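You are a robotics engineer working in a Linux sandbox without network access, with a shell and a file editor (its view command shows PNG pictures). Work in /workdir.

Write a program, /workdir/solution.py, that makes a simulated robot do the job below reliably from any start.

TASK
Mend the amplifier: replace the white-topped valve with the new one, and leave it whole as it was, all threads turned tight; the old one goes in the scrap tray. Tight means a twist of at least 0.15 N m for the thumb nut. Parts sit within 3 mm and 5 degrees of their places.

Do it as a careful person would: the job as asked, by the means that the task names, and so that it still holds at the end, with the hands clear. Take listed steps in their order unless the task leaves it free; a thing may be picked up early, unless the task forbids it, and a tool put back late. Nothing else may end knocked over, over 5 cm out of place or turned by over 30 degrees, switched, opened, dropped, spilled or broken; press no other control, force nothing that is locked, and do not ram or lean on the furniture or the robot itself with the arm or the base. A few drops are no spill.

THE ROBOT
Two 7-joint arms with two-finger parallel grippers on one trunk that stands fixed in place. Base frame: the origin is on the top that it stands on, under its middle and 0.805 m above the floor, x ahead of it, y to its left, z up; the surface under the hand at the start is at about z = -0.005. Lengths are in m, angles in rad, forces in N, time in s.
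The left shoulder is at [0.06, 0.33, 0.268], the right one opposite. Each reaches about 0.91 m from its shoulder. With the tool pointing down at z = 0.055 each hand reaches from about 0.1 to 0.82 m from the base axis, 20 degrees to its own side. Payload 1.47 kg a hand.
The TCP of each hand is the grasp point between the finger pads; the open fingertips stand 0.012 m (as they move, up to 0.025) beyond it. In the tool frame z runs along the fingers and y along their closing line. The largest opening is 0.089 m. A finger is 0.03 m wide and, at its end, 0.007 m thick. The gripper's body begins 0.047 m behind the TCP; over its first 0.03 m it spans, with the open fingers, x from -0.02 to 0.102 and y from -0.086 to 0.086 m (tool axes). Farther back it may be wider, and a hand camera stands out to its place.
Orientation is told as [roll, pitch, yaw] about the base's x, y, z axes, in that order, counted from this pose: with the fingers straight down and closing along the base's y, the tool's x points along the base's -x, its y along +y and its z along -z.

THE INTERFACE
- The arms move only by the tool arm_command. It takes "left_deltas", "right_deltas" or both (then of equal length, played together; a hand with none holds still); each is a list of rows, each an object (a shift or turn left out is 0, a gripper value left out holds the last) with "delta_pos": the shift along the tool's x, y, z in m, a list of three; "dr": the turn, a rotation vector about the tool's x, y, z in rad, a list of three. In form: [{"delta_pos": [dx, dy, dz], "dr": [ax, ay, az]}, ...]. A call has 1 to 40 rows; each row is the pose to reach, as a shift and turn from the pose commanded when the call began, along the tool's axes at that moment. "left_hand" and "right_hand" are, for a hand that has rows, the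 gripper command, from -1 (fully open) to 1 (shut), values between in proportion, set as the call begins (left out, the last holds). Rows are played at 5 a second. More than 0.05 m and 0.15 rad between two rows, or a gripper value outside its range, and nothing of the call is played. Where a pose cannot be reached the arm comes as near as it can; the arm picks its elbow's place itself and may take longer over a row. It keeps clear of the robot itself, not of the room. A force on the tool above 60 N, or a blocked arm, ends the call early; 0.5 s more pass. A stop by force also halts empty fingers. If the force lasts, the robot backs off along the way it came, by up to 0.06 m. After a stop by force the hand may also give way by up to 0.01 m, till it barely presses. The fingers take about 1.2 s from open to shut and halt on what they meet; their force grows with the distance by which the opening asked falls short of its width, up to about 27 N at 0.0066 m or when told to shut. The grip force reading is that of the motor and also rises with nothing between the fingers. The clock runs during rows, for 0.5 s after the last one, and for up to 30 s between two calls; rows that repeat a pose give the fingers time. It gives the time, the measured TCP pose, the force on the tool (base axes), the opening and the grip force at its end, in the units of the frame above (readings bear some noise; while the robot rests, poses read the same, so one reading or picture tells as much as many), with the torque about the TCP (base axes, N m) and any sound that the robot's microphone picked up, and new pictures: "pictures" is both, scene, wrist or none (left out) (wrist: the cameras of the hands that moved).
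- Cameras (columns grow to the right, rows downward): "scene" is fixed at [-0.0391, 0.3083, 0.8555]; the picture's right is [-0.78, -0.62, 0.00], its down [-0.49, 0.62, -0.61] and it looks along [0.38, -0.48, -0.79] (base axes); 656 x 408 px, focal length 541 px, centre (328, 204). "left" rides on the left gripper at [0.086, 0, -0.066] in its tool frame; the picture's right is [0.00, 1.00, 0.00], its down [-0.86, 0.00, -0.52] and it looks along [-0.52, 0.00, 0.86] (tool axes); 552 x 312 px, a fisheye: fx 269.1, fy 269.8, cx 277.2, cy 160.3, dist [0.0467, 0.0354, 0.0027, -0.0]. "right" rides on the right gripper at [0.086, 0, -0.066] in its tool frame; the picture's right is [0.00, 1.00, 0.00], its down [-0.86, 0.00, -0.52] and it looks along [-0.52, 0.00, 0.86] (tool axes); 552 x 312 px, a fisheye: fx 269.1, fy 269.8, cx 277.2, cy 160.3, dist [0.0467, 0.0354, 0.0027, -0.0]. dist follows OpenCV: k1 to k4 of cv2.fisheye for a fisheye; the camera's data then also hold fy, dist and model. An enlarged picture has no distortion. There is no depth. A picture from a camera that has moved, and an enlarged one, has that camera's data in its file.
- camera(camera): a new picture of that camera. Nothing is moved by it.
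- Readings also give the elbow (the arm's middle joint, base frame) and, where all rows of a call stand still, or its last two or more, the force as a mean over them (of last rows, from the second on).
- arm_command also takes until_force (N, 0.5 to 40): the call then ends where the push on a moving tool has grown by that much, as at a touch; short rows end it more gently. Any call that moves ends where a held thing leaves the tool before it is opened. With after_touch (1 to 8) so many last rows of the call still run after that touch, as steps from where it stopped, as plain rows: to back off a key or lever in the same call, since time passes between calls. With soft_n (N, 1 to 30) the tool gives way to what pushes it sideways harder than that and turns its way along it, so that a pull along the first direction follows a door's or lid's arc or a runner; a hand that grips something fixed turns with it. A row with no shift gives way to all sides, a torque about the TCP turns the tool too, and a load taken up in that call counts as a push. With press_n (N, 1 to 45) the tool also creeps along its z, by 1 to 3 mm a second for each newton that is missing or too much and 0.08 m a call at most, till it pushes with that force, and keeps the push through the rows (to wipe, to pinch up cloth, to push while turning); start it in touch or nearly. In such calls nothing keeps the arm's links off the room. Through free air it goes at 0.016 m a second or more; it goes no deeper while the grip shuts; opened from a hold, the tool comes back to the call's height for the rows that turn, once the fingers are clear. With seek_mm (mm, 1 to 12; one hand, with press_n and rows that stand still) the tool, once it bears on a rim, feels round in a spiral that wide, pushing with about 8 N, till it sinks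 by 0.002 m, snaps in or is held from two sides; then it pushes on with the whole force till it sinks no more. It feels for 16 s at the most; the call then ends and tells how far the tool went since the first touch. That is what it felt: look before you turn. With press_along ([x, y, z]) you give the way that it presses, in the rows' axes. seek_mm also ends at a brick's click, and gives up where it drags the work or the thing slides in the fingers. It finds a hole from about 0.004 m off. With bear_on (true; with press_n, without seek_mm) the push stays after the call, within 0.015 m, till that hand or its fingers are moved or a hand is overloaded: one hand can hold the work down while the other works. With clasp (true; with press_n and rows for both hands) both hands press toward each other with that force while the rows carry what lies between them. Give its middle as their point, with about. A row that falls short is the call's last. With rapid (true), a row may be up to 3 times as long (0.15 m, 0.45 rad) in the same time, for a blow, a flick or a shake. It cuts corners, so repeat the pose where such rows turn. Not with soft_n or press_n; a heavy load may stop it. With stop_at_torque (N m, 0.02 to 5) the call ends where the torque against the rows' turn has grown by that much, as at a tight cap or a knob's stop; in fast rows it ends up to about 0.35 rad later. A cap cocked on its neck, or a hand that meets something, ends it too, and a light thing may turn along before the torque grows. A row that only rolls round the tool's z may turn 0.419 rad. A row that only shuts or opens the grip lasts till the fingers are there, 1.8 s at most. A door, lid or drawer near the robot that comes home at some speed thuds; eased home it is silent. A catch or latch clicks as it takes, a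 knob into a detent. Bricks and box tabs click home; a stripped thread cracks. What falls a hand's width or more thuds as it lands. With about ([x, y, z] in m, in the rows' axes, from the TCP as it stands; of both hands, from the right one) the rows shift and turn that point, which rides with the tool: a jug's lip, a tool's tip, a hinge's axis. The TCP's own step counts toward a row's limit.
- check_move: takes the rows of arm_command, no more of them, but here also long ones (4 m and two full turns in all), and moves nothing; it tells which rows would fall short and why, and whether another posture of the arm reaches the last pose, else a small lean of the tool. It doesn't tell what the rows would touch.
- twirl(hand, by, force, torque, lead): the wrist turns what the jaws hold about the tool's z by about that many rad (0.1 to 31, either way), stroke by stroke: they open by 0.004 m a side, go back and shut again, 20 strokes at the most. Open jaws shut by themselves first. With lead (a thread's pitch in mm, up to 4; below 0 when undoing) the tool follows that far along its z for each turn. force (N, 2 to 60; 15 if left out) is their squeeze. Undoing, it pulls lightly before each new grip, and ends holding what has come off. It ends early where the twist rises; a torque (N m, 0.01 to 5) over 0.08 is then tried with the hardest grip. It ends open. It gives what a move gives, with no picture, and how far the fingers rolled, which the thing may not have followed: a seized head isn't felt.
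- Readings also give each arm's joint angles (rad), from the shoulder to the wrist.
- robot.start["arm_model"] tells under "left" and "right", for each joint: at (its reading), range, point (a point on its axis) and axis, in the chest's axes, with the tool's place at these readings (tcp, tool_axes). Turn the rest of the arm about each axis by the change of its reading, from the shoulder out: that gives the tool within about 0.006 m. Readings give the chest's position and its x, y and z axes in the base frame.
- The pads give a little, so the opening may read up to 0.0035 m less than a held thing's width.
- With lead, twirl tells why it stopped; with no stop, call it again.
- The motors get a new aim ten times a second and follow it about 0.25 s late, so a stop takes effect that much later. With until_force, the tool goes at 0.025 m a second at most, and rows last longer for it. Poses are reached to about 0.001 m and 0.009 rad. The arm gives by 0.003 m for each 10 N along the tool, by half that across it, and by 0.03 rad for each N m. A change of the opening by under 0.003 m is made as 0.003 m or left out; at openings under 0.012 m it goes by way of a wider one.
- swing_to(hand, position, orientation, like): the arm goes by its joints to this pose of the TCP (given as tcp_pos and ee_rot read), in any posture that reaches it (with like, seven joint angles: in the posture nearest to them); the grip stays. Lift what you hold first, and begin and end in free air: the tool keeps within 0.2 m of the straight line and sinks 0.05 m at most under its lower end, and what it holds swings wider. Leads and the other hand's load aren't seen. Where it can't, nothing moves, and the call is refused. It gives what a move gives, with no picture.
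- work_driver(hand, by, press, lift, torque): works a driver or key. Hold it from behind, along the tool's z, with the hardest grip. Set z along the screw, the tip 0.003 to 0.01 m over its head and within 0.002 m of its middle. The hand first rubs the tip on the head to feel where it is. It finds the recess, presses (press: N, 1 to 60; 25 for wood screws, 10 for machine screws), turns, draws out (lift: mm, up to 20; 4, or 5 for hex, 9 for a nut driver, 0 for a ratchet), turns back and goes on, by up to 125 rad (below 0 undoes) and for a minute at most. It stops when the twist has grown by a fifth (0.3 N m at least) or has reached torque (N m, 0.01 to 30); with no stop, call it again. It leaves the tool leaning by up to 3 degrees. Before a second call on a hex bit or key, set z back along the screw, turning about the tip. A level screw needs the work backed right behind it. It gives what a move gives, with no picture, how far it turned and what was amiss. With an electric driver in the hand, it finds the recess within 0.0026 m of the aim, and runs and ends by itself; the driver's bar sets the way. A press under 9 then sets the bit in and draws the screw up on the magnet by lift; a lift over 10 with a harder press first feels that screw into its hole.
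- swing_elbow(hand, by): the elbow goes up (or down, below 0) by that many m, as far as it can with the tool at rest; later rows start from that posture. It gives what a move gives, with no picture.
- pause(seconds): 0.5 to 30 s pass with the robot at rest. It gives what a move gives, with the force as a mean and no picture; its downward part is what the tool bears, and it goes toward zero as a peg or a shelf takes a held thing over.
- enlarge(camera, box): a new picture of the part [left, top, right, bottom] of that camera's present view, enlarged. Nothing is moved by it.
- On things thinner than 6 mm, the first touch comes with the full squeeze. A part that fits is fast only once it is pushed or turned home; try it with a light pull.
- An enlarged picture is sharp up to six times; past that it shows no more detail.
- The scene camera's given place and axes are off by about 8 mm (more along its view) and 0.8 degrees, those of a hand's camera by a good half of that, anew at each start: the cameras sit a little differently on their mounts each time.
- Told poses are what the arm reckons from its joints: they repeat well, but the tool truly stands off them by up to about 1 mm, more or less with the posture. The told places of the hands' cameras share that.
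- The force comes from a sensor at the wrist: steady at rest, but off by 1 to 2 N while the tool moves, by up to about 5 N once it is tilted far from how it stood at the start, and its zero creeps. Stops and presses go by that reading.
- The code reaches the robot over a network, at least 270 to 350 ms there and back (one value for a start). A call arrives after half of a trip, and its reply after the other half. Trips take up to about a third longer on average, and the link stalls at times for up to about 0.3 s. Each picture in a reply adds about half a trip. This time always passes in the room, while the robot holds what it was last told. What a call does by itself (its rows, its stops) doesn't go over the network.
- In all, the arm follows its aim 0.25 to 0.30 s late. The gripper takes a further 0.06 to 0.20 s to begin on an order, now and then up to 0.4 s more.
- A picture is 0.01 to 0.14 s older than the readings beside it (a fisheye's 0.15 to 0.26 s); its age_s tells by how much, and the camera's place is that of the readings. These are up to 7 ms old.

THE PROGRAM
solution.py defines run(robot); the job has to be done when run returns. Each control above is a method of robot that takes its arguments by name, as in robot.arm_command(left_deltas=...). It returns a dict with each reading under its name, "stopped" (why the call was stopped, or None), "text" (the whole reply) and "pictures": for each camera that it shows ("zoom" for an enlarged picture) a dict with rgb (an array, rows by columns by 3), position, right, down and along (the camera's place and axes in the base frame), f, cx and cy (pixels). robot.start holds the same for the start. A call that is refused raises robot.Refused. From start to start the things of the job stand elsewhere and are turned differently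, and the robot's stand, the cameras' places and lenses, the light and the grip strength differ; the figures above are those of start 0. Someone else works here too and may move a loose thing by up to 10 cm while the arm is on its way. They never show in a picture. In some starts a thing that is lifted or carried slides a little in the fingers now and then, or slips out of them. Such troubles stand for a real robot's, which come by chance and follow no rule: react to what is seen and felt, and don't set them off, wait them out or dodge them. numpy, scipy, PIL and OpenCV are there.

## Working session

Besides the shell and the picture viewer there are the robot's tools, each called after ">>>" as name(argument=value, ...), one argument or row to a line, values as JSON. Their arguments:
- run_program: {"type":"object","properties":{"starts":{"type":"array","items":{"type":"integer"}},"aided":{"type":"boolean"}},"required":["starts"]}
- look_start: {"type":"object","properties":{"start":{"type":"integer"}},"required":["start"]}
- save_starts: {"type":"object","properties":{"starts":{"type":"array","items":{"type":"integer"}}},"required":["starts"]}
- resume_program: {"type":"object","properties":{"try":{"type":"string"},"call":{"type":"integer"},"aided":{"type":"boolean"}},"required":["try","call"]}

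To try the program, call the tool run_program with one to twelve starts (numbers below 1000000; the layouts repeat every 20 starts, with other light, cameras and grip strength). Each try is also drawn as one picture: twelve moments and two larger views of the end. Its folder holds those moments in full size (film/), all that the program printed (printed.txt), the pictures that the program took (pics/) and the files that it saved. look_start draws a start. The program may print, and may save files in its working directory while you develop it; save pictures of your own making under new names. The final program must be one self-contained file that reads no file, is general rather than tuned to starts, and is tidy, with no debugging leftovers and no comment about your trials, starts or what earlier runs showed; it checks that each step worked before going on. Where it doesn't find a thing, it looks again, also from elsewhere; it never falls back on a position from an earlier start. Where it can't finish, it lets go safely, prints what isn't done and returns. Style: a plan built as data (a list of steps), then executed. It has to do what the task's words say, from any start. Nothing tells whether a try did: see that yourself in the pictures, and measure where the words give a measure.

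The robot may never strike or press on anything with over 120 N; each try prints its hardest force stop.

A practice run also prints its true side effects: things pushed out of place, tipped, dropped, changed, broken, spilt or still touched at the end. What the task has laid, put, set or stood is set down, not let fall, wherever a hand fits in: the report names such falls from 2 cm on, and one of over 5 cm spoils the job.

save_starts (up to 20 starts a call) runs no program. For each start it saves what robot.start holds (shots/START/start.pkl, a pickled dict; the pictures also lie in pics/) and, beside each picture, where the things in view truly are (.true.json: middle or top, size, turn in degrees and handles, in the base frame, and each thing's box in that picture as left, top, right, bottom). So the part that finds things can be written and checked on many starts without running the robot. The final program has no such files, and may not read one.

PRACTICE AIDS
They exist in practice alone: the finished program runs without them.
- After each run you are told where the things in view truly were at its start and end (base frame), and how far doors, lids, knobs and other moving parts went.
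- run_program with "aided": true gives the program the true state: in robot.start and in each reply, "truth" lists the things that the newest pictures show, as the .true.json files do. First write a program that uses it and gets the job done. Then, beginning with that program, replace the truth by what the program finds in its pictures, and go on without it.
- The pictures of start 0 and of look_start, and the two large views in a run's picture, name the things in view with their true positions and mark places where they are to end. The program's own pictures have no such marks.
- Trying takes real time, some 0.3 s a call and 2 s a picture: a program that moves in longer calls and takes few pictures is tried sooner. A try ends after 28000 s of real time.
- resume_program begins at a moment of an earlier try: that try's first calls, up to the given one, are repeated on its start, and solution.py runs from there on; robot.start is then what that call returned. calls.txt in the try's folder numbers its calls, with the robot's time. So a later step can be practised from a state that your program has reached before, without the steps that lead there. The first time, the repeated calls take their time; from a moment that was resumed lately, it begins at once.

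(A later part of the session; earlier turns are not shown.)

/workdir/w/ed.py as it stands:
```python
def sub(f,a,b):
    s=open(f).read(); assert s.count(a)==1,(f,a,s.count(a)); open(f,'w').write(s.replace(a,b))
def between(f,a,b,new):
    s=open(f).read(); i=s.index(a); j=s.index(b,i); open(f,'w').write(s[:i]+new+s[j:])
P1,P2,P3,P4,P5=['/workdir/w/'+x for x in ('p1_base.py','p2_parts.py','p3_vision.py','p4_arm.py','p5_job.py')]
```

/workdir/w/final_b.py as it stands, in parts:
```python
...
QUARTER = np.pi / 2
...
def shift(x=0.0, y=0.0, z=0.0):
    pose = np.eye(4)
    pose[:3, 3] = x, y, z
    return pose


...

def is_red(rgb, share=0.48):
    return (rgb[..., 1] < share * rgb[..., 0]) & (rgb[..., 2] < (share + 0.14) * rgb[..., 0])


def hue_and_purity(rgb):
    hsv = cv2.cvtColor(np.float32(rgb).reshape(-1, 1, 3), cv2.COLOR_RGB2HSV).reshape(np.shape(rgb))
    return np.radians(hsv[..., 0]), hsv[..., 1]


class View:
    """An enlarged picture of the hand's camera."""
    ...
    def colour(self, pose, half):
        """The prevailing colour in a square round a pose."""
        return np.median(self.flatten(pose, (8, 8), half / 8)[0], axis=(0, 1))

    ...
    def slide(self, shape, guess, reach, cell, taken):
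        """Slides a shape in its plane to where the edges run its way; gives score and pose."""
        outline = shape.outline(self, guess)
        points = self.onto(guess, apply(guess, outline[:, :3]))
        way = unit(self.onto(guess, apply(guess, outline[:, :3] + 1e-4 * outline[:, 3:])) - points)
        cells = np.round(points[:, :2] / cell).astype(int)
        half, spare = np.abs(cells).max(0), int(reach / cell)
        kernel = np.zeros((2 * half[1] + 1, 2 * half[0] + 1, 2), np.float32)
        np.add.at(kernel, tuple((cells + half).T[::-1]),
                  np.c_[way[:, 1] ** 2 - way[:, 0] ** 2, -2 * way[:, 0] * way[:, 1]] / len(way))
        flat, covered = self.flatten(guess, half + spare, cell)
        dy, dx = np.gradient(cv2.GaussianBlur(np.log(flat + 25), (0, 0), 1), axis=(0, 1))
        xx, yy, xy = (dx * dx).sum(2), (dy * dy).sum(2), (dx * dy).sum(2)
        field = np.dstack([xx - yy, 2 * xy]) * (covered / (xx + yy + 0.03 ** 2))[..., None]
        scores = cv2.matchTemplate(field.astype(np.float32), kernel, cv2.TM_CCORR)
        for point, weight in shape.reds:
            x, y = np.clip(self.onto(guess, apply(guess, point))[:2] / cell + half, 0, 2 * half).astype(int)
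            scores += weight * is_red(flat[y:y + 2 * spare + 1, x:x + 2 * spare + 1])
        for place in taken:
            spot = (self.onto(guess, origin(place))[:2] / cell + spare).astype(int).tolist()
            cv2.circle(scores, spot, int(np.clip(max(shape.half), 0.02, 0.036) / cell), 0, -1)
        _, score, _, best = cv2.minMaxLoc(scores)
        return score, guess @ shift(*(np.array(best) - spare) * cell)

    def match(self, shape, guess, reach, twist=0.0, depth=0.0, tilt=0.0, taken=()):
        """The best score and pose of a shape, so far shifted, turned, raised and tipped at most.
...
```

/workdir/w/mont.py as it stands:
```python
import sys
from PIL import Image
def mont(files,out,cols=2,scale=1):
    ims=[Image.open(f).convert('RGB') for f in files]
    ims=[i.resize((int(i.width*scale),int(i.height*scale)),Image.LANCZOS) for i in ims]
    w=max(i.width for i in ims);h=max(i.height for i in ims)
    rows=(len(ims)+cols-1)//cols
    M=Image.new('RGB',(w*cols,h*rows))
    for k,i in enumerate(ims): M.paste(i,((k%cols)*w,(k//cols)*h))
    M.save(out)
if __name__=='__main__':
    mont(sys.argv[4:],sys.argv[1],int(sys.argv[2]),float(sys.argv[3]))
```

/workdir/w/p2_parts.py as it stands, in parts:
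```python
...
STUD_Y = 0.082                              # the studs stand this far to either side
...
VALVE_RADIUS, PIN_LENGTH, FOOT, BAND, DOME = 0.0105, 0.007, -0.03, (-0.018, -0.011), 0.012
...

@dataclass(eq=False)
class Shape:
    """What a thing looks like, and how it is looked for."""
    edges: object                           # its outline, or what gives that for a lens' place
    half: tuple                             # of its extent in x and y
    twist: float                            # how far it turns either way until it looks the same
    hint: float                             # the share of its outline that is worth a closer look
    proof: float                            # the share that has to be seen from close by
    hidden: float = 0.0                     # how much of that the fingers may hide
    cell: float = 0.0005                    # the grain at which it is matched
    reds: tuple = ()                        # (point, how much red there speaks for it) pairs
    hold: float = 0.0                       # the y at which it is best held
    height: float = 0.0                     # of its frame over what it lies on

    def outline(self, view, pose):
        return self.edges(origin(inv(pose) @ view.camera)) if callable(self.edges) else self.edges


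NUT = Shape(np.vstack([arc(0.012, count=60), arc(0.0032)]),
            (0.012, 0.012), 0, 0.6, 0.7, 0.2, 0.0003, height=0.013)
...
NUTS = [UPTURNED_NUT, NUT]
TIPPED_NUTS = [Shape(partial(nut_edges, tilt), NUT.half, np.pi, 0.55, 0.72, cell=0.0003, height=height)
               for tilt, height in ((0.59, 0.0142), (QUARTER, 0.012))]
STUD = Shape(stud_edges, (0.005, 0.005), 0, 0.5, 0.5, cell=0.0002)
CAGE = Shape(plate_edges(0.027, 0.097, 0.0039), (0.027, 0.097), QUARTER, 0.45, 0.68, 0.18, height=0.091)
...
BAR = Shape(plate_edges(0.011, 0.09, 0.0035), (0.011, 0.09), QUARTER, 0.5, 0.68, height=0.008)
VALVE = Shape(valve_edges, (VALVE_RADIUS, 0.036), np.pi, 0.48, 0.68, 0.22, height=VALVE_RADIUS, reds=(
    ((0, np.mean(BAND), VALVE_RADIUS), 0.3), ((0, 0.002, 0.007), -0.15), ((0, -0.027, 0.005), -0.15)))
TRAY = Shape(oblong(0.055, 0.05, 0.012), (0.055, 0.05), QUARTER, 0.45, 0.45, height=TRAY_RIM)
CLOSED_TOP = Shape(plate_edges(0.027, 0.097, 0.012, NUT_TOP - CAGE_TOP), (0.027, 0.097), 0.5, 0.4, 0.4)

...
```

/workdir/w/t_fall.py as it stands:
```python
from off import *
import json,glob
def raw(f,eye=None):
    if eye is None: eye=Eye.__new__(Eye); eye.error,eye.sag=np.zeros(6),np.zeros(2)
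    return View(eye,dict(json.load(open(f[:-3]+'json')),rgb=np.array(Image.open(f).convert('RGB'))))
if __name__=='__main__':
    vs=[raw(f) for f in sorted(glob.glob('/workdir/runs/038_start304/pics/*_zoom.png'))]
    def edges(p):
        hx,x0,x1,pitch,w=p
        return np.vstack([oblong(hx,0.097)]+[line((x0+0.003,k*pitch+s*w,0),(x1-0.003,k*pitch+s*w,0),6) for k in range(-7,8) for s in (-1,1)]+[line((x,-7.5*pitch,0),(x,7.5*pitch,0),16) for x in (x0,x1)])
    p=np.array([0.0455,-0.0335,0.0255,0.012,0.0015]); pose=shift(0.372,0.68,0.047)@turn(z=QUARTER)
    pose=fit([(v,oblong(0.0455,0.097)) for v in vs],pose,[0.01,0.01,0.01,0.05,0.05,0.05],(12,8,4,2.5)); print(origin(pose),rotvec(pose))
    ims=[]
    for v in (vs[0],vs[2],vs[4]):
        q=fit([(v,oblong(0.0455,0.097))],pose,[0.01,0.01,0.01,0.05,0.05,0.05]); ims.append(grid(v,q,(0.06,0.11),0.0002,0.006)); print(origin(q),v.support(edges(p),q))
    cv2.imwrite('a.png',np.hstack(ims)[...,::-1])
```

View /workdir/w/a.png

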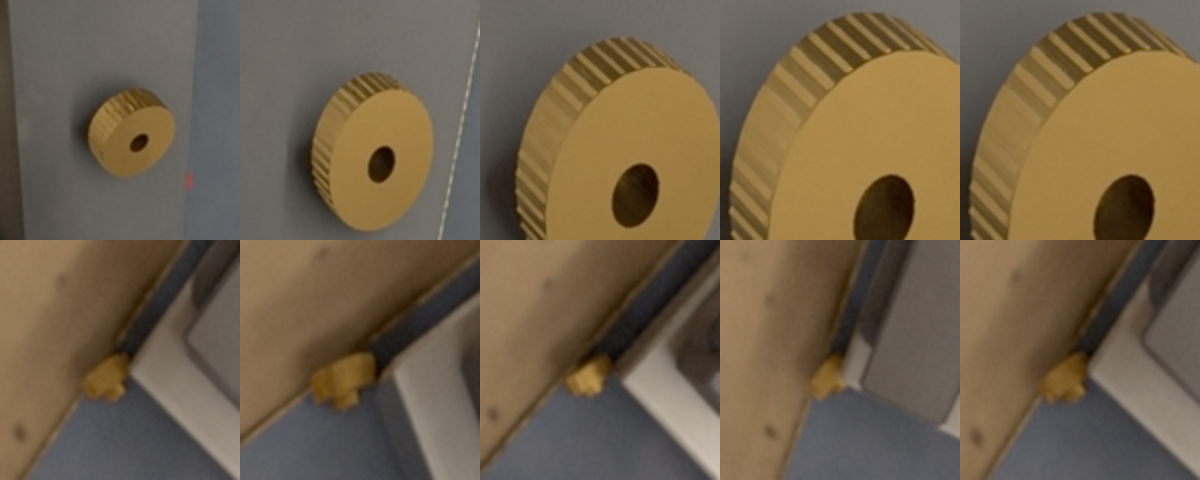

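```bash
cd /workdir/w && cat > t_brass.py <<'EOF'
from t_tip import *
rows=[]
for d in sorted(glob.glob('/workdir/runs/0[34]*_start*')):
    run=os.path.basename(d)
    if not os.path.isdir(d+'/pics'): continue
    fs=sorted(glob.glob(d+'/pics/*_zoom.png'),key=lambda f:int(os.path.basename(f).split('_')[0]))
    if len(fs)<30: continue
    v=raw(fs[0]); 
    if abs(v.tool[2,3]-0.38)>0.01: continue
    s,top=v.match(CLOSED_TOP,shift(0.3,0.08,0.138),0.15,np.pi)
    cols=[v.colour(top@shift(0.007,y,0.013),0.002) for y in (STUD_Y,-STUD_Y)]
    b=v.colour(top@shift(0.15,0.2,-0.143),0.01)
    print(run,round(s,2),[(c/c[0]).round(2)[1:].tolist()+[int(c[0])] for c in np.float64(cols)],'bench',(np.float64(b)/b[0]).round(2)[1:])
EOF
python3 t_brass.py 2>&1 | head -70
```

```text
032_start187 0.79 [[0.54, 0.12, 80], [0.56, 0.13, 86]] bench [0.76 0.42]
032_start190 0.76 [[0.5, 0.08, 70], [0.5, 0.08, 72]] bench [0.74 0.49]
032_start200 0.75 [[0.63, 0.25, 74], [0.65, 0.26, 80]] bench [0.78 0.45]
032_start201 0.76 [[0.54, 0.24, 94], [0.57, 0.27, 104]] bench [0.73 0.49]
032_start202 0.74 [[0.58, 0.28, 72], [0.59, 0.29, 81]] bench [0.7  0.52]
032_start203 0.74 [[0.54, 0.08, 55], [0.56, 0.11, 58]] bench [0.74 0.45]
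032_start204 0.75 [[0.63, 0.17, 61], [0.63, 0.15, 71]] bench [0.8  0.32]
032_start205 0.78 [[0.55, 0.13, 63], [0.58, 0.16, 72]] bench [0.71 0.43]
032_start206 0.76 [[0.66, 0.01, 77], [0.68, 0.05, 87]] bench [0.77 0.53]
032_start217 0.81 [[0.56, 0.13, 69], [0.55, 0.12, 74]] bench [0.71 0.37]
033_start221 0.73 [[0.65, 0.15, 63], [0.67, 0.16, 73]] bench [0.79 0.46]
033_start224 0.76 [[0.54, 0.06, 81], [0.57, 0.07, 97]] bench [0.77 0.49]
033_start227 0.74 [[0.62, 0.18, 67], [0.62, 0.19, 74]] bench [0.75 0.47]
033_start228 0.66 [[0.62, 0.23, 61], [0.63, 0.26, 70]] bench [0.71 0.49]
033_start229 0.84 [[0.64, 0.17, 76], [0.66, 0.19, 86]] bench [0.82 0.51]
033_start231 0.76 [[0.53, 0.22, 96], [0.54, 0.23, 102]] bench [0.67 0.43]
033_start232 0.77 [[0.49, 0.04, 67], [0.51, 0.04, 74]] bench [0.66 0.45]
033_start233 0.84 [[0.73, 0.14, 52], [0.77, 0.19, 61]] bench [0.88 0.61]
033_start234 0.78 [[0.61, 0.3, 70], [0.62, 0.31, 77]] bench [0.73 0.43]
033_start235 0.73 [[0.66, 0.07, 74], [0.71, 0.17, 82]] bench [0.75 0.49]
033_start236 0.7 [[0.62, 0.23, 70], [0.64, 0.26, 78]] bench [0.75 0.55]
033_start238 0.74 [[0.62, 0.28, 89], [0.63, 0.29, 95]] bench [0.7  0.43]
035_start256 0.72 [[0.68, 0.25, 76], [0.69, 0.25, 78]] bench [0.78 0.48]
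036_start260 0.8 [[0.63, 0.11, 77], [0.65, 0.15, 79]] bench [0.77 0.51]
036_start262 0.77 [[0.6, 0.18, 74], [0.6, 0.19, 83]] bench [0.73 0.41]
036_start263 0.71 [[0.7, 0.31, 90], [0.7, 0.27, 96]] bench [0.81 0.58]
036_start265 0.58 [[0.66, 0.08, 89], [0.67, 0.08, 94]] bench [0.75 0.43]
036_start266 0.72 [[0.62, 0.09, 78], [0.65, 0.09, 90]] bench [0.75 0.42]
036_start270 0.76 [[0.62, 0.25, 60], [0.62, 0.22, 68]] bench [0.76 0.46]
036_start274 0.66 [[0.66, 0.16, 88], [0.66, 0.17, 97]] bench [0.76 0.46]
036_start275 0.56 [[0.55, 0.15, 54], [0.72, 0.4, 53]] bench [0.75 0.43]
036_start277 0.77 [[0.56, 0.12, 82], [0.57, 0.13, 93]] bench [0.72 0.34]
036_start279 0.7 [[0.56, 0.1, 58], [0.57, 0.11, 65]] bench [0.71 0.42]
037_start300 0.65 [[0.65, 0.28, 60], [0.65, 0.29, 66]] bench [0.71 0.54]
037_start301 0.69 [[0.52, 0.09, 63], [0.56, 0.06, 73]] bench [0.71 0.41]
037_start302 0.75 [[0.56, 0.16, 77], [0.58, 0.18, 88]] bench [0.71 0.51]
037_start303 0.74 [[0.5, 0.22, 66], [0.55, 0.26, 76]] bench [0.7 0.4]
037_start304 0.57 [[0.55, 0.29, 69], [0.52, 0.23, 77]] bench [0.69 0.57]
037_start305 0.54 [[0.67, 0.51, 54], [0.56, 0.24, 72]] bench [0.74 0.55]
037_start306 0.73 [[0.59, 0.28, 70], [0.62, 0.32, 76]] bench [0.75 0.58]
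037_start307 0.75 [[0.61, 0.09, 77], [0.63, 0.11, 88]] bench [0.7 0.5]
037_start308 0.72 [[0.54, 0.31, 90], [0.58, 0.37, 95]] bench [0.65 0.44]
037_start309 0.75 [[0.54, 0.15, 56], [0.58, 0.18, 64]] bench [0.72 0.42]
037_start310 0.76 [[0.56, 0.1, 66], [0.58, 0.16, 69]] bench [0.77 0.51]
037_start311 0.7 [[0.61, 0.26, 59], [0.62, 0.25, 58]] bench [0.74 0.49]
041_start227 0.73 [[0.62, 0.19, 67], [0.63, 0.2, 75]] bench [0.75 0.47]
041_start303 0.74 [[0.5, 0.22, 66], [0.55, 0.26, 76]] bench [0.7 0.4]
041_start304 0.57 [[0.55, 0.29, 69], [0.52, 0.23, 77]] bench [0.69 0.57]
041_start306 0.73 [[0.59, 0.28, 70], [0.62, 0.32, 76]] bench [0.75 0.58]
041_start311 0.7 [[0.62, 0.27, 60], [0.62, 0.25, 58]] bench [0.74 0.49]
041_start312 0.73 [[0.59, 0.11, 62], [0.66, 0.2, 65]] bench [0.79 0.47]
041_start313 0.84 [[0.56, 0.09, 80], [0.56, 0.09, 93]] bench [0.71 0.39]
041_start314 0.61 [[0.6, 0.29, 85], [0.59, 0.24, 89]] bench [0.71 0.42]
041_start315 0.71 [[0.56, 0.21, 79], [0.61, 0.26, 92]] bench [0.76 0.45]
041_start316 0.81 [[0.64, 0.28, 65], [0.64, 0.28, 69]] bench [0.76 0.5 ]
041_start321 0.75 [[0.62, 0.13, 62], [0.66, 0.19, 68]] bench [0.79 0.48]
041_start341 0.75 [[0.61, 0.13, 56], [0.66, 0.18, 62]] bench [0.67 0.43]
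042_start262 0.77 [[0.6, 0.18, 74], [0.6, 0.19, 83]] bench [0.73 0.41]
042_start269 0.78 [[0.62, 0.01, 69], [0.62, 0.03, 80]] bench [0.69 0.44]
042_start315 0.72 [[0.56, 0.21, 79], [0.62, 0.26, 92]] bench [0.76 0.45]
042_start321 0.75 [[0.62, 0.13, 62], [0.66, 0.21, 63]] bench [0.78 0.47]
042_start341 0.75 [[0.6, 0.12, 56], [0.66, 0.18, 62]] bench [0.66 0.43]
044_start262 0.77 [[0.6, 0.18, 74], [0.6, 0.19, 83]] bench [0.73 0.41]
044_start267 0.77 [[0.55, 0.22, 88], [0.56, 0.22, 97]] bench [0.76 0.52]
044_start270 0.75 [[0.62, 0.25, 59], [0.62, 0.22, 67]] bench [0.76 0.46]
044_start321 0.74 [[0.62, 0.14, 62], [0.67, 0.22, 64]] bench [0.79 0.48]
046_start350 0.71 [[0.54, 0.18, 89], [0.55, 0.19, 97]] bench [0.77 0.45]
046_start351 0.68 [[0.59, 0.18, 85], [0.59, 0.19, 91]] bench [0.67 0.44]
046_start352 0.78 [[0.67, 0.14, 56], [0.68, 0.16, 61]] bench [0.74 0.44]
046_start353 0.86 [[0.7, 0.25, 70], [0.75, 0.31, 84]] bench [0.82 0.62]
```

```bash
cd /workdir/w && cat > /tmp/e.py <<'EOF'
import sys; sys.path.insert(0,'/workdir/w')
from ed import *
sub(P2,"    reds: tuple = ()                        # (point, how much red there speaks for it) pairs\n",
       "    colours: tuple = ()                     # (point, test of its colour, how much that speaks for it)\n")
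sub(P3,'''def is_red(rgb, share=0.48):
    return (rgb[..., 1] < share * rgb[..., 0]) & (rgb[..., 2] < (share + 0.14) * rgb[..., 0])


''','')
sub(P2,'''@dataclass(eq=False)
class Shape:''','''def is_red(rgb, share=0.48):
    return (rgb[..., 1] < share * rgb[..., 0]) & (rgb[..., 2] < (share + 0.14) * rgb[..., 0])


def is_brass(rgb):
    return (rgb[..., 1] > 0.45 * rgb[..., 0]) & (rgb[..., 2] < 0.45 * rgb[..., 0])


@dataclass(eq=False)
class Shape:''')
between(P2,"TIPPED_NUTS = [","STUD = Shape(",'''TIPPED_NUTS = [Shape(partial(nut_edges, tilt), NUT.half, np.pi, 0.8, 0.72, cell=0.0003, height=height,
                     colours=[((x, 0.004, -0.002), is_brass, 0.15) for x in (-0.007, 0.007)])
               for tilt, height in ((0.59, 0.0142), (QUARTER, 0.012))]
''')
between(P2,"VALVE = Shape(","TRAY = Shape(",'''VALVE = Shape(valve_edges, (VALVE_RADIUS, 0.036), np.pi, 0.48, 0.68, 0.22, height=VALVE_RADIUS,
              colours=[((0, np.mean(BAND), VALVE_RADIUS), is_red, 0.3),
                       ((0, 0.002, 0.007), is_red, -0.15), ((0, -0.027, 0.005), is_red, -0.15)])
''')
sub(P3,"for point, weight in shape.reds:","for point, test, weight in shape.colours:")
sub(P3,"scores += weight * is_red(flat","scores += weight * test(flat")
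EOF
python3 /tmp/e.py; python3 t_tip.py | head -30; ls ../runs/020_start145/pics | wc -l; grep -c enlarge ../runs/020_start145/calls.txt; grep -n "search" ../runs/020_start145/notes.txt | tail -12 | cut -c1-150
```

```text
046_start361 140 329 [(0.99, [-2.0, 3.0, 0.0], 1.4), (1.0, [92.0, 54.0, 0.0], 1.4)]
046_start361 142 358 [(1.08, [-4.0, 6.0, 0.0], 1.2), (1.01, [94.0, 71.0, 0.0], 1.2)]
046_start361 143 614 [(1.07, [-4.0, 6.0, 0.0], 1.2), (0.92, [37.0, 70.0, 0.0], 1.2)]
046_start361 144 792 [(1.07, [-4.0, 6.0, 0.0], 1.2), (0.89, [52.0, 70.0, 0.0], 1.2)]
046_start361 145 792 [(1.07, [-4.0, 6.0, 0.0], 1.2), (0.88, [51.0, 70.0, 0.0], 1.2)]
025_start173 142 302 [(1.1, [0.0, 138.0, 0.0], 1.3), (0.82, [135.0, -25.0, 0.0], 1.2)]
025_start173 144 310 [(1.11, [-2.0, 137.0, 0.0], 1.2), (0.86, [-85.0, -83.0, 0.0], 1.2)]
025_start173 146 299 [(1.1, [-0.0, 138.0, 0.0], 1.2), (0.98, [-104.0, -35.0, 0.0], 1.2)]
025_start173 148 327 [(1.12, [2.0, 139.0, 0.0], 1.3), (0.83, [1.0, -116.0, 0.0], 1.2)]
025_start173 150 321 [(1.1, [0.0, 138.0, 0.0], 1.2), (0.82, [-78.0, -59.0, 0.0], 1.2)]
98
45
```

```bash
cd /workdir && python3 w/build.py stop="undo the right nut" && cat w/tip.py | head -40; cat w/t_col.py | head -20
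```

```text
1734 lines

def _try(job, *a):
    return any(attempt(job.eye.robot, 'test', *([job.recover] if k else []), partial(*a)) for k in range(4))
def _tip_test(job):
    cage, arm = job.parts['cage'], job.arm
    seed = int(abs(job.eye.error[0]) * 1e9) + SALT; rng = np.random.default_rng(seed)
    for n in range(ROUNDS):
        sense = 1 if n == 1 else -1
        if not _try(job, job.pick_up_straight, cage): raise SystemExit
        note('ROUND', n)
        spot = job.amp @ shift([rng.uniform(0.0, 0.06), -0.055, rng.uniform(0.06, 0.11)][n], rng.uniform(0.38, 0.55), 0.091) @ turn(z=rng.uniform(-0.2, 0.6))
        job.travel(shift(z=0.03) @ spot @ inv(job.held))
        arm.move(shift(z=0.015) @ spot @ turn(y=0.55 * sense) @ inv(job.held)); arm.lower(0.03, 2); arm.grip(WIDEST); arm.move(arm.aim @ shift(z=-0.04)); arm.lift(0.08)
        job.load, cage.lying, cage.lost = None, spot, True
        job.overlook(spot); note('TIPPED', sense); _report(job, 'cage')
ROUNDS = 3
_put = Job.put_on; _DONE = []
def _put_on(job, name):
    if not _DONE: _DONE.append(1); _tip_test(job)
    _put(job, name)
PLAN[12] = ('put the cage on', _put_on, 'cage')
from t_box import *
def learned(r):
    m=re.search(r'\[(\d+) [\d.]+\] see \(0.011',open(r.dir+'notes.txt').read()); v=r.view(int(m.group(1)))
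    return v.colour(r.amp@shift(0,0.02,BAR_TOP),0.008), v.colour(r.amp@shift(-0.03,-0.1,CHASSIS_TOP),0.008)
def hs(rgb):
    h=cv2.cvtColor(np.float32(rgb).reshape(-1,1,3),cv2.COLOR_RGB2HSV).reshape(np.shape(rgb)); return (h[...,0]+180)%360-180,h[...,1]
def tinted(rgb,c):
    h,s=hs(cv2.GaussianBlur(rgb,(0,0),1)); H,S=hs(c)
    return (abs(h-H)<8)&(s>0.55*S)
if __name__=='__main__':
    ims=[];seen=set()
    for r,n,z,red in cases():
        if r.name in seen and n!=236: continue
        seen.add(r.name); c,w=learned(r)
        t=[t for k in z for t in r.truth(k,'keeper')][0]
        out=[]
        for k in z[1:]:
            v=r.view(k); p=shift(*t['centre'])@turn(z=np.radians(t['yaw']))
            col=np.median(sample(v.rgb,v.project(apply(p,[(x,0,0.004) for x in (-0.02,-0.015,-0.01,0.01,0.015,0.02)]))[None])[0],0)
            out.append('%d/%.2f'%hs(col))
```

>>> run_program(
  starts=[361],
  aided=true,
)

```text
start 361: the program ran to its end; ended at 200 s after 84 calls; force stops 0; side effects: none; picture: runs/050_start361/film.png
truly, at the start (base frame, m): valve cage middle [0.335, 0.024, 0.093], turned -96.0 degrees; preamp valve middle [0.34, 0.068, 0.077], turned -96.0 degrees; mains valve middle [0.33, -0.02, 0.081], turned -96.0 degrees; new valve middle [0.298, -0.14, 0.015], turned 52.0 degrees; thumb nut middle [0.344, 0.105, 0.145], turned -96.0 degrees; thumb nut middle [0.326, -0.058, 0.145], turned -96.0 degrees; white-topped valve middle [0.335, 0.024, 0.084], turned -96.0 degrees; scrap tray top [0.316, -0.281, 0.008], turned -96.0 degrees; amplifier middle [0.365, 0.02, 0.077], turned -96.0 degrees; amplifier leaflet middle [0.55, -0.135, 0.139], turned -103.0 degrees; amplifier board middle [0.319, 0.016, 0.01], turned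 -96.0 degrees; scrap tray middle [0.316, -0.281, 0.017], turned -96.0 degrees; open wax tin middle [0.38, -0.424, 0.005], turned -96.0 degrees; bench tuner switch middle [0.572, 0.274, 0.04], turned to -0.0 degrees (shut 0.0, open 50.0); felt polishing block middle [0.221, -0.406, 0.013], turned -96.0 degrees; polishing cloth middle [0.548, -0.43, -0.001], its own corners [[0.498, -0.365, -0.004], [0.495, -0.372, -0.002], [0.499, -0.372, 0.0], [0.507, -0.368, 0.0]], 28% lying open
truly, at the end (base frame, m): valve cage middle [0.335, 0.024, 0.093], turned -96.0 degrees; preamp valve middle [0.34, 0.068, 0.077], turned -96.0 degrees; mains valve middle [0.33, -0.02, 0.081], turned -96.0 degrees; new valve middle [0.298, -0.14, 0.015], turned 52.0 degrees; thumb nut middle [0.454, 0.293, 0.011], turned -129.0 degrees; thumb nut middle [0.326, -0.057, 0.145], turned -96.0 degrees; white-topped valve middle [0.335, 0.024, 0.084], turned -96.0 degrees; scrap tray top [0.316, -0.281, 0.008], turned -96.0 degrees; bench tuner switch middle [0.572, 0.274, 0.04], turned to -0.0 degrees (shut 0.0, open 50.0); battery tester test button middle [0.611, 0.417, 0.037], slid to -0.0 (shut 0.0, open 0.004); battery tester middle [0.65, 0.451, 0.06], turned -96.0 degrees; amplifier middle [0.365, 0.021, 0.077], turned -96.0 degrees; nut blank middle [0.532, 0.565, 0.001], turned -96.0 degrees; amplifier board middle [0.319, 0.016, 0.01], turned -96.0 degrees; height gauge switch middle [0.663, 0.621, 0.113], turned to -0.0 degrees (shut 0.0, open 50.0); felt polishing block middle [0.221, -0.406, 0.013], turned -96.0 degrees
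truly, parts that move: bench tuner switch turns from 0 (shut) to 50 (open) degrees: -0 at the start, -0 to -0 on the way, -0 at the end; battery tester test button slides from 0 (shut) to 4 (open) mm: -0 at the start, -0 to -0 on the way, -0 at the end; height gauge switch turns from 0 (shut) to 50 (open) degrees: -0 at the start, -0 to -0 on the way, -0 at the end
calls 84 clock 199.8 wall 294 cpu 3
```

```bash
cd /workdir && sed -i 's|        clock=float(\[l.split()\[1\] for l in open(r.dir+.calls.txt.) if l.split()\[0\]==str(s\[.call.\])\]\[0\])|        clock=float(([l.split()[1] for l in open(r.dir+"calls.txt") if l.split()[0]==str(s["call"])]+[0])[0])|' w/build.py && python3 w/build.py run="050_start361:undo the right:135:right nut" stop="take the bar off"
```

```text
resume 050_start361 call 135 0.0
1734 lines
```

>>> resume_program(
  try="046_start361",
  call=135,
  aided=true,
)

```text
start 361: the program ran to its end; ended at 751 s after 228 calls; force stops 0; side effects: none; picture: runs/051_start361/film.png
truly, at the start (base frame, m): valve cage middle [0.335, 0.024, 0.093], turned -96.0 degrees; preamp valve middle [0.34, 0.068, 0.077], turned -96.0 degrees; mains valve middle [0.33, -0.02, 0.081], turned -96.0 degrees; new valve middle [0.298, -0.14, 0.015], turned 52.0 degrees; thumb nut middle [0.344, 0.105, 0.145], turned -96.0 degrees; thumb nut middle [0.326, -0.058, 0.145], turned -96.0 degrees; white-topped valve middle [0.335, 0.024, 0.084], turned -96.0 degrees; scrap tray top [0.316, -0.281, 0.008], turned -96.0 degrees; amplifier middle [0.365, 0.02, 0.077], turned -96.0 degrees; amplifier leaflet middle [0.55, -0.135, 0.139], turned -103.0 degrees; amplifier board middle [0.319, 0.016, 0.01], turned -96.0 degrees;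 scrap tray middle [0.316, -0.281, 0.017], turned -96.0 degrees; open wax tin middle [0.38, -0.424, 0.005], turned -96.0 degrees; bench tuner switch middle [0.572, 0.274, 0.04], turned to -0.0 degrees (shut 0.0, open 50.0); felt polishing block middle [0.221, -0.406, 0.013], turned -96.0 degrees; polishing cloth middle [0.548, -0.43, -0.001], its own corners [[0.498, -0.365, -0.004], [0.495, -0.372, -0.002], [0.499, -0.372, 0.0], [0.507, -0.368, 0.0]], 28% lying open
truly, at the end (base frame, m): keeper bar middle [0.335, 0.024, 0.119], turned -96.0 degrees; valve cage middle [0.388, 0.591, 0.041], turned -6.0 degrees; preamp valve middle [0.34, 0.068, 0.077], turned -96.0 degrees; mains valve middle [0.33, -0.02, 0.081], turned -96.0 degrees; new valve middle [0.298, -0.14, 0.015], turned 52.0 degrees; thumb nut middle [0.453, 0.272, 0.011], turned -132.0 degrees; thumb nut middle [0.42, 0.587, 0.093], turned 110.0 degrees; white-topped valve middle [0.335, 0.024, 0.084], turned -96.0 degrees; scrap tray top [0.316, -0.281, 0.008], turned -96.0 degrees; nut blank middle [0.532, 0.565, 0.001], turned -96.0 degrees; nine-volt battery middle [0.316, 0.744, 0.008], turned -96.0 degrees; nine-volt battery middle [0.37, 0.773, 0.008], turned -96.0 degrees; battery tray middle [0.344, 0.777, 0.003], turned -96.0 degrees; nine-volt battery middle [0.324, 0.813, 0.008], turned -96.0 degrees; single-coil pickup middle [0.483, 0.802, 0.005], turned -96.0 degrees; height gauge switch middle [0.663, 0.621, 0.113], turned to -0.0 degrees (shut 0.0, open 50.0)
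truly, parts that move: bench tuner switch turns from 0 (shut) to 50 (open) degrees: -0 at the start, -0 to -0 on the way, -0 at the end; battery tester test button slides from 0 (shut) to 4 (open) mm: -0 at the start, -0 to -0 on the way, -0 at the end; height gauge switch turns from 0 (shut) to 50 (open) degrees: -0 at the start, -0 to -0 on the way, -0 at the end; height gauge slider slides from 0 (shut) to 58 (open) mm: 0 at the start, 0 to 0 on the way, 0 at the end
Setback while trying to undo the right nut: the place is out of reach
calls 363 clock 751.1 wall 649 cpu 229
```

```bash
cd /workdir && grep -n -v "   \." runs/051_start361/notes.txt | cut -c1-230 | head -70
```

```text
2:[138 330.4] ===== undo the right nut
4:[140 336.3] search right nut 0 0.4884 [ 0.3193 -0.152   0.0174]
5:[140 336.3] search right nut 0 0.7408 [0.3291 0.03   0.0186]
6:[140 336.3] search right nut 0 0.9838 [0.4544 0.008  0.0164]
7:[142 336.3] see (0.012, 0.012) 0.1727 [ 0.4  -1.03 -2.8 ] [-0. -0. 49.] [ 0.4485 -0.0149  0.0136]
8:[142 336.3] search right nut 0 0.9736 [ 0.4519 -0.0143  0.0164]
9:[144 336.3] see (0.012, 0.012) 0.3024 [-5.22  0.27 -2.17] [-0.  0.  1.] [ 0.452  -0.0534  0.0142]
10:[144 336.3] search right nut 0.043 0.5549 [0.3176 0.029  0.0604]
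11:[144 336.3] search right nut 0.043 0.7559 [0.3168 0.0272 0.0616]
12:[144 336.3] search right nut 0.043 0.9596 [0.3984 0.0978 0.0594]
13:[146 336.3] see (0.012, 0.012) 0.5912 [ 4.38  0.22 -0.52] [-0.  0. 31.] [0.3913 0.1126 0.0589]
14:[146 336.3] search right nut 0.043 0.9344 [ 0.4382 -0.0012  0.0594]
15:[148 336.3] see (0.012, 0.012) 0.1834 [  6.75 -14.51  40.43] [ -0.   0. -18.] [0.4223 0.0248 0.0998]
16:[148 336.3] search right nut 0.095 0.5515 [0.3212 0.0148 0.1124]
17:[148 336.3] search right nut 0.095 0.8388 [0.3271 0.0114 0.1136]
18:[150 336.3] see (0.012, 0.012) 0.319 [-1.77 -0.3  -4.95] [ -0.   0. -23.] [0.3282 0.0112 0.1087]
19:[150 336.3] search right nut 0.095 0.696 [ 0.3693 -0.0468  0.1136]
20:[150 336.3] search right nut 0.095 0.9021 [0.3866 0.073  0.1114]
21:[152 336.3] see (0.012, 0.012) 0.5251 [ -9.73  -0.65 -18.93] [-0. -0. 28.] [0.3845 0.0941 0.0925]
22:[152 336.3] search right nut 0.095 0.8922 [ 0.4094 -0.0145  0.1114]
23:[154 336.3] see (0.012, 0.012) 0.299 [-6.03  1.37  3.16] [-0.  0. 32.] [ 0.4183 -0.0521  0.1146]
24:[154 336.3] search right nut 0.134 0.5814 [0.3239 0.0034 0.1514]
25:[154 336.3] search right nut 0.134 0.9919 [ 0.3252 -0.0004  0.1526]
26:[156 336.3] see (0.012, 0.012) 0.6265 [ 0.06 -0.14 -0.93] [ 0.  0. 68.] [0.323  0.0043 0.1517]
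27:[156 336.3] search right nut 0.134 0.6782 [ 0.3628 -0.0457  0.1526]
28:[156 336.3] search right nut 0.134 0.9206 [ 0.4082 -0.0538  0.1504]
29:[158 336.3] see (0.012, 0.012) 0.2138 [-0.14  0.5   1.18] [ -0.   0. -21.] [ 0.4045 -0.0594  0.1516]
30:[158 336.3] search right nut 0.134 0.9105 [0.4099 0.033  0.1504]
31:[160 336.3] see (0.012, 0.012) 0.3617 [ 3.01 -0.4   3.29] [ -0.   0. -66.] [0.4037 0.0283 0.1537]
33:[162 379.8] search right nut 0 0.394 [0.3487 0.1551 0.0174]
34:[162 379.8] search right nut 0 0.6662 [ 0.3327 -0.0147  0.0186]
35:[162 379.8] search right nut 0 1.0479 [0.401  0.1191 0.0164]
36:[164 379.8] see (0.012, 0.012) 0.4081 [ 0.97  1.01 -1.46] [  0.  -0. -69.] [0.4094 0.1217 0.0149]
37:[164 379.8] search right nut 0 1.0304 [0.3991 0.1007 0.0164]
38:[166 379.8] see (0.012, 0.012) 0.4231 [-6.08  0.51 -1.92] [  0.  -0. -56.] [0.4131 0.1259 0.0145]
39:[166 379.8] search right nut 0.043 0.4694 [0.435  0.2366 0.0604]
40:[166 379.8] search right nut 0.043 0.9938 [0.4354 0.2364 0.0616]
41:[168 379.8] see (0.012, 0.012) 0.5449 [  0.89  24.01 -30.46] [ 0.  0. 51.] [0.4463 0.2599 0.0311]
42:[168 379.8] search right nut 0.043 0.724 [ 0.3197 -0.0033  0.0616]
43:[168 379.8] search right nut 0.043 1.02 [0.3909 0.1049 0.0594]
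44:[170 379.8] see (0.012, 0.012) 0.3336 [ 6.44 -1.9   5.4 ] [ -0.  -0. -64.] [0.3886 0.1055 0.0648]
45:[170 379.8] search right nut 0.043 1.0066 [ 0.4265 -0.0142  0.0594]
46:[172 379.8] see (0.012, 0.012) 0.184 [-0.39 -2.26  4.81] [  0.   0. -16.] [ 0.4305 -0.0053  0.0642]
47:[172 379.8] search right nut 0.095 0.8202 [ 0.32   -0.002   0.1124]
48:[174 379.8] see (0.012, 0.012) 0.2123 [ 1.94 -1.79 11.79] [0. 0. 0.] [0.3211 0.0004 0.1242]
49:[175 379.8] see (0.012, 0.012) 0.4319 [ 1.28 -1.15  5.84] [ 0.  0. -0.] [ 0.3207 -0.0004  0.1182]
50:[175 379.8] search right nut 0.095 0.5061 [0.419  0.1975 0.1124]
51:[175 379.8] search right nut 0.095 0.9909 [0.417  0.1972 0.1136]
52:[177 379.8] see (0.012, 0.012) 0.4313 [0.53 5.7  2.82] [ -0.   0. -11.] [0.4199 0.2011 0.1164]
53:[177 379.8] search right nut 0.095 0.8912 [ 0.3208 -0.0021  0.1136]
54:[179 379.8] see (0.012, 0.012) 0.3244 [-0.24 -0.49 -0.85] [ -0.   0. -17.] [ 0.3209 -0.001   0.1127]
55:[179 379.8] search right nut 0.095 0.9871 [0.3793 0.0811 0.1114]
56:[181 379.8] see (0.012, 0.012) 0.378 [ 0.55 -0.58 -6.35] [-0. -0. 60.] [0.38   0.0945 0.105 ]
57:[181 379.8] search right nut 0.095 0.9727 [ 0.4099 -0.0066  0.1114]
58:[183 379.8] see (0.012, 0.012) 0.3235 [ 3.26  6.09 17.35] [ 0. -0.  0.] [ 0.4154 -0.0171  0.1288]
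59:[183 379.8] search right nut 0.134 0.8245 [0.3231 0.0041 0.1514]
60:[185 379.8] see (0.012, 0.012) 0.2942 [-7.18 -6.43 -4.89] [ 0.  0. -0.] [ 0.3311 -0.0008  0.1465]
61:[186 379.8] see (0.012, 0.012) 0.3965 [ -3.53   3.3  -31.76] [ 0.  0. -0.] [ 0.3207 -0.0004  0.1196]
62:[186 379.8] search right nut 0.134 0.4445 [0.3907 0.017  0.1514]
63:[186 379.8] search right nut 0.134 1.0976 [0.3228 0.0041 0.1526]
64:[188 379.8] see (0.012, 0.012) 0.6486 [-0.13  0.15 -1.32] [  0.  -0. -15.] [0.323  0.0041 0.1513]
65:[188 379.8] search right nut 0.134 0.6089 [0.3952 0.0358 0.1526]
66:[188 379.8] search right nut 0.134 1.0054 [0.3654 0.0744 0.1504]
67:[190 379.8] see (0.012, 0.012) 0.2735 [ 4.84 -0.94  3.38] [ -0.  -0. -44.] [0.3813 0.0724 0.1538]
68:[190 379.8] search right nut 0.134 0.9262 [0.4153 0.0715 0.1504]
69:[192 379.8] see (0.012, 0.012) 0.1665 [-2.01  6.32 15.96] [-0. -0. 43.] [0.4204 0.0769 0.1664]
71:[194 433.5] search right nut 0 0.5439 [ 0.3203 -0.1521  0.0174]
72:[194 433.5] search right nut 0 0.8076 [0.2706 0.0329 0.0186]
73:[196 433.5] see (0.012, 0.012) 0.3888 [ 0.32 -0.72  2.08] [-0.  0. 58.] [0.2721 0.0292 0.0207]
74:[196 433.5] search right nut 0 0.6319 [ 0.3207 -0.1512  0.0186]
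```

```bash
cd /workdir && grep -n -v "   \.\|search" runs/051_start361/notes.txt | awk '$0 !~ /see/ || $6>0.6' | cut -c1-260 | head -40; python3 w/mont.py w/a.png 2 1 runs/051_start361/ov_0156* runs/051_start361/ov_0188* runs/051_start361/ov_0146* runs/051_start361/ov_0164*
```

```text
2:[138 330.4] ===== undo the right nut
26:[156 336.3] see (0.012, 0.012) 0.6265 [ 0.06 -0.14 -0.93] [ 0.  0. 68.] [0.323  0.0043 0.1517]
64:[188 379.8] see (0.012, 0.012) 0.6486 [-0.13  0.15 -1.32] [  0.  -0. -15.] [0.323  0.0041 0.1513]
91:[210 433.5] see (0.012, 0.012) 0.6567 [ 8.21  0.22 14.16] [ 0.  0. 44.] [0.4263 0.0668 0.1256]
160:[262 531.6] see (0.012, 0.012) 0.6053 [ 0.01  0.03 -0.91] [ 0. -0. 10.] [0.3228 0.0041 0.1517]
163:[264 531.6] see (0.012, 0.012) 0.6542 [-1.54 -0.13  8.8 ] [-0. -0. 13.] [ 0.1061 -0.0401  0.1592]
174:[270 571.3] see (0.012, 0.012) 0.604 [ 16.48  -0.6  -22.99] [  0.  -0. -13.] [ 0.4379 -0.0735  0.0364]
217:[302 598.2] see (0.012, 0.012) 0.7109 [-0.13  0.03 -0.94] [ 0.  0. 43.] [0.3232 0.0043 0.1517]
220:[304 598.2] see (0.012, 0.012) 0.6066 [13.2   1.64 22.05] [-0.  0. 10.] [0.2769 0.0438 0.1724]
227:[310 649.8] see (0.012, 0.012) 0.8268 [-11.45  -0.37 -36.57] [-0.  0. -1.] [ 0.25   -0.4303 -0.0202]
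228:[311 649.8] check left hand would fall short: row 1, 2, 3, 4 (row 1: the arm is stretched; short by 0.024 m and 0.035 rad; no clear posture reaches the last pose from here)
229:[312 649.8] check left hand would fall short: row 3, 4, 5, 6, 7, 8 (row 3: the arm is stretched; short by 0.025 m and 0.244 rad; no clear posture reaches the last pose from here)
230:[313 649.8] check left hand would fall short: row 2, 3, 4, 5, 6 (row 2: the arm is stretched; short by 0.024 m and 0.14 rad; no clear posture reaches the last pose from here)
231:[313 649.8] SETBACK undo the right nut the place is out of reach
233:[316 660.0] ===== take the cage off
239:[324 667.5] see (0.012, 0.012) 1.0 [-0.05  0.2   0.25] [-0. -0. -0.] [0.4538 0.2728 0.0176]
248:[333 677.8] see (0.012, 0.012) 0.7696 [-10.24   0.93   9.3 ] [  0.  -0. -52.] [ 0.3246 -0.5415  0.0257]
250:[334 690.3] swing from [ 0.661 -0.225  0.162  2.142  0.038  1.22  -0.878]
253:[337 693.7] see (0.005, 0.005) 0.6944 [ 0.35  0.52 -0.  ] [-0.  0.  0.] [0.3445 0.106  0.1494]
254:[338 693.7] see (0.005, 0.005) 1.0 [0.21 0.45 0.  ] [-0. -0. -0.] [ 0.3265 -0.0571  0.1494]
255:[338 693.7] amp [0.3355 0.0244 0.1494] -0.1098 0.0044 span 0.1641
256:[339 693.7] see (0.027, 0.097) 0.8048 [-0.21  0.1  -0.27] [ 0. -0. -2.] [0.3353 0.0245 0.1381]
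270:[353 724.6] check every row is in reach
271:[353 724.6] chose 0.006 [ 0.4198  0.6742  0.0834 -0.7841  0.     -0.    ]
274:[357 735.4] see (0.027, 0.097) 0.9673 [ 0.26  0.1  -5.97] [-0. -2.  4.] [0.388  0.5921 0.1105]
275:[359 735.4] held cage [ 0.15  0.02 -5.96] [-2. -2.  3.]
280:[363 751.1] ===== take the bar off
```

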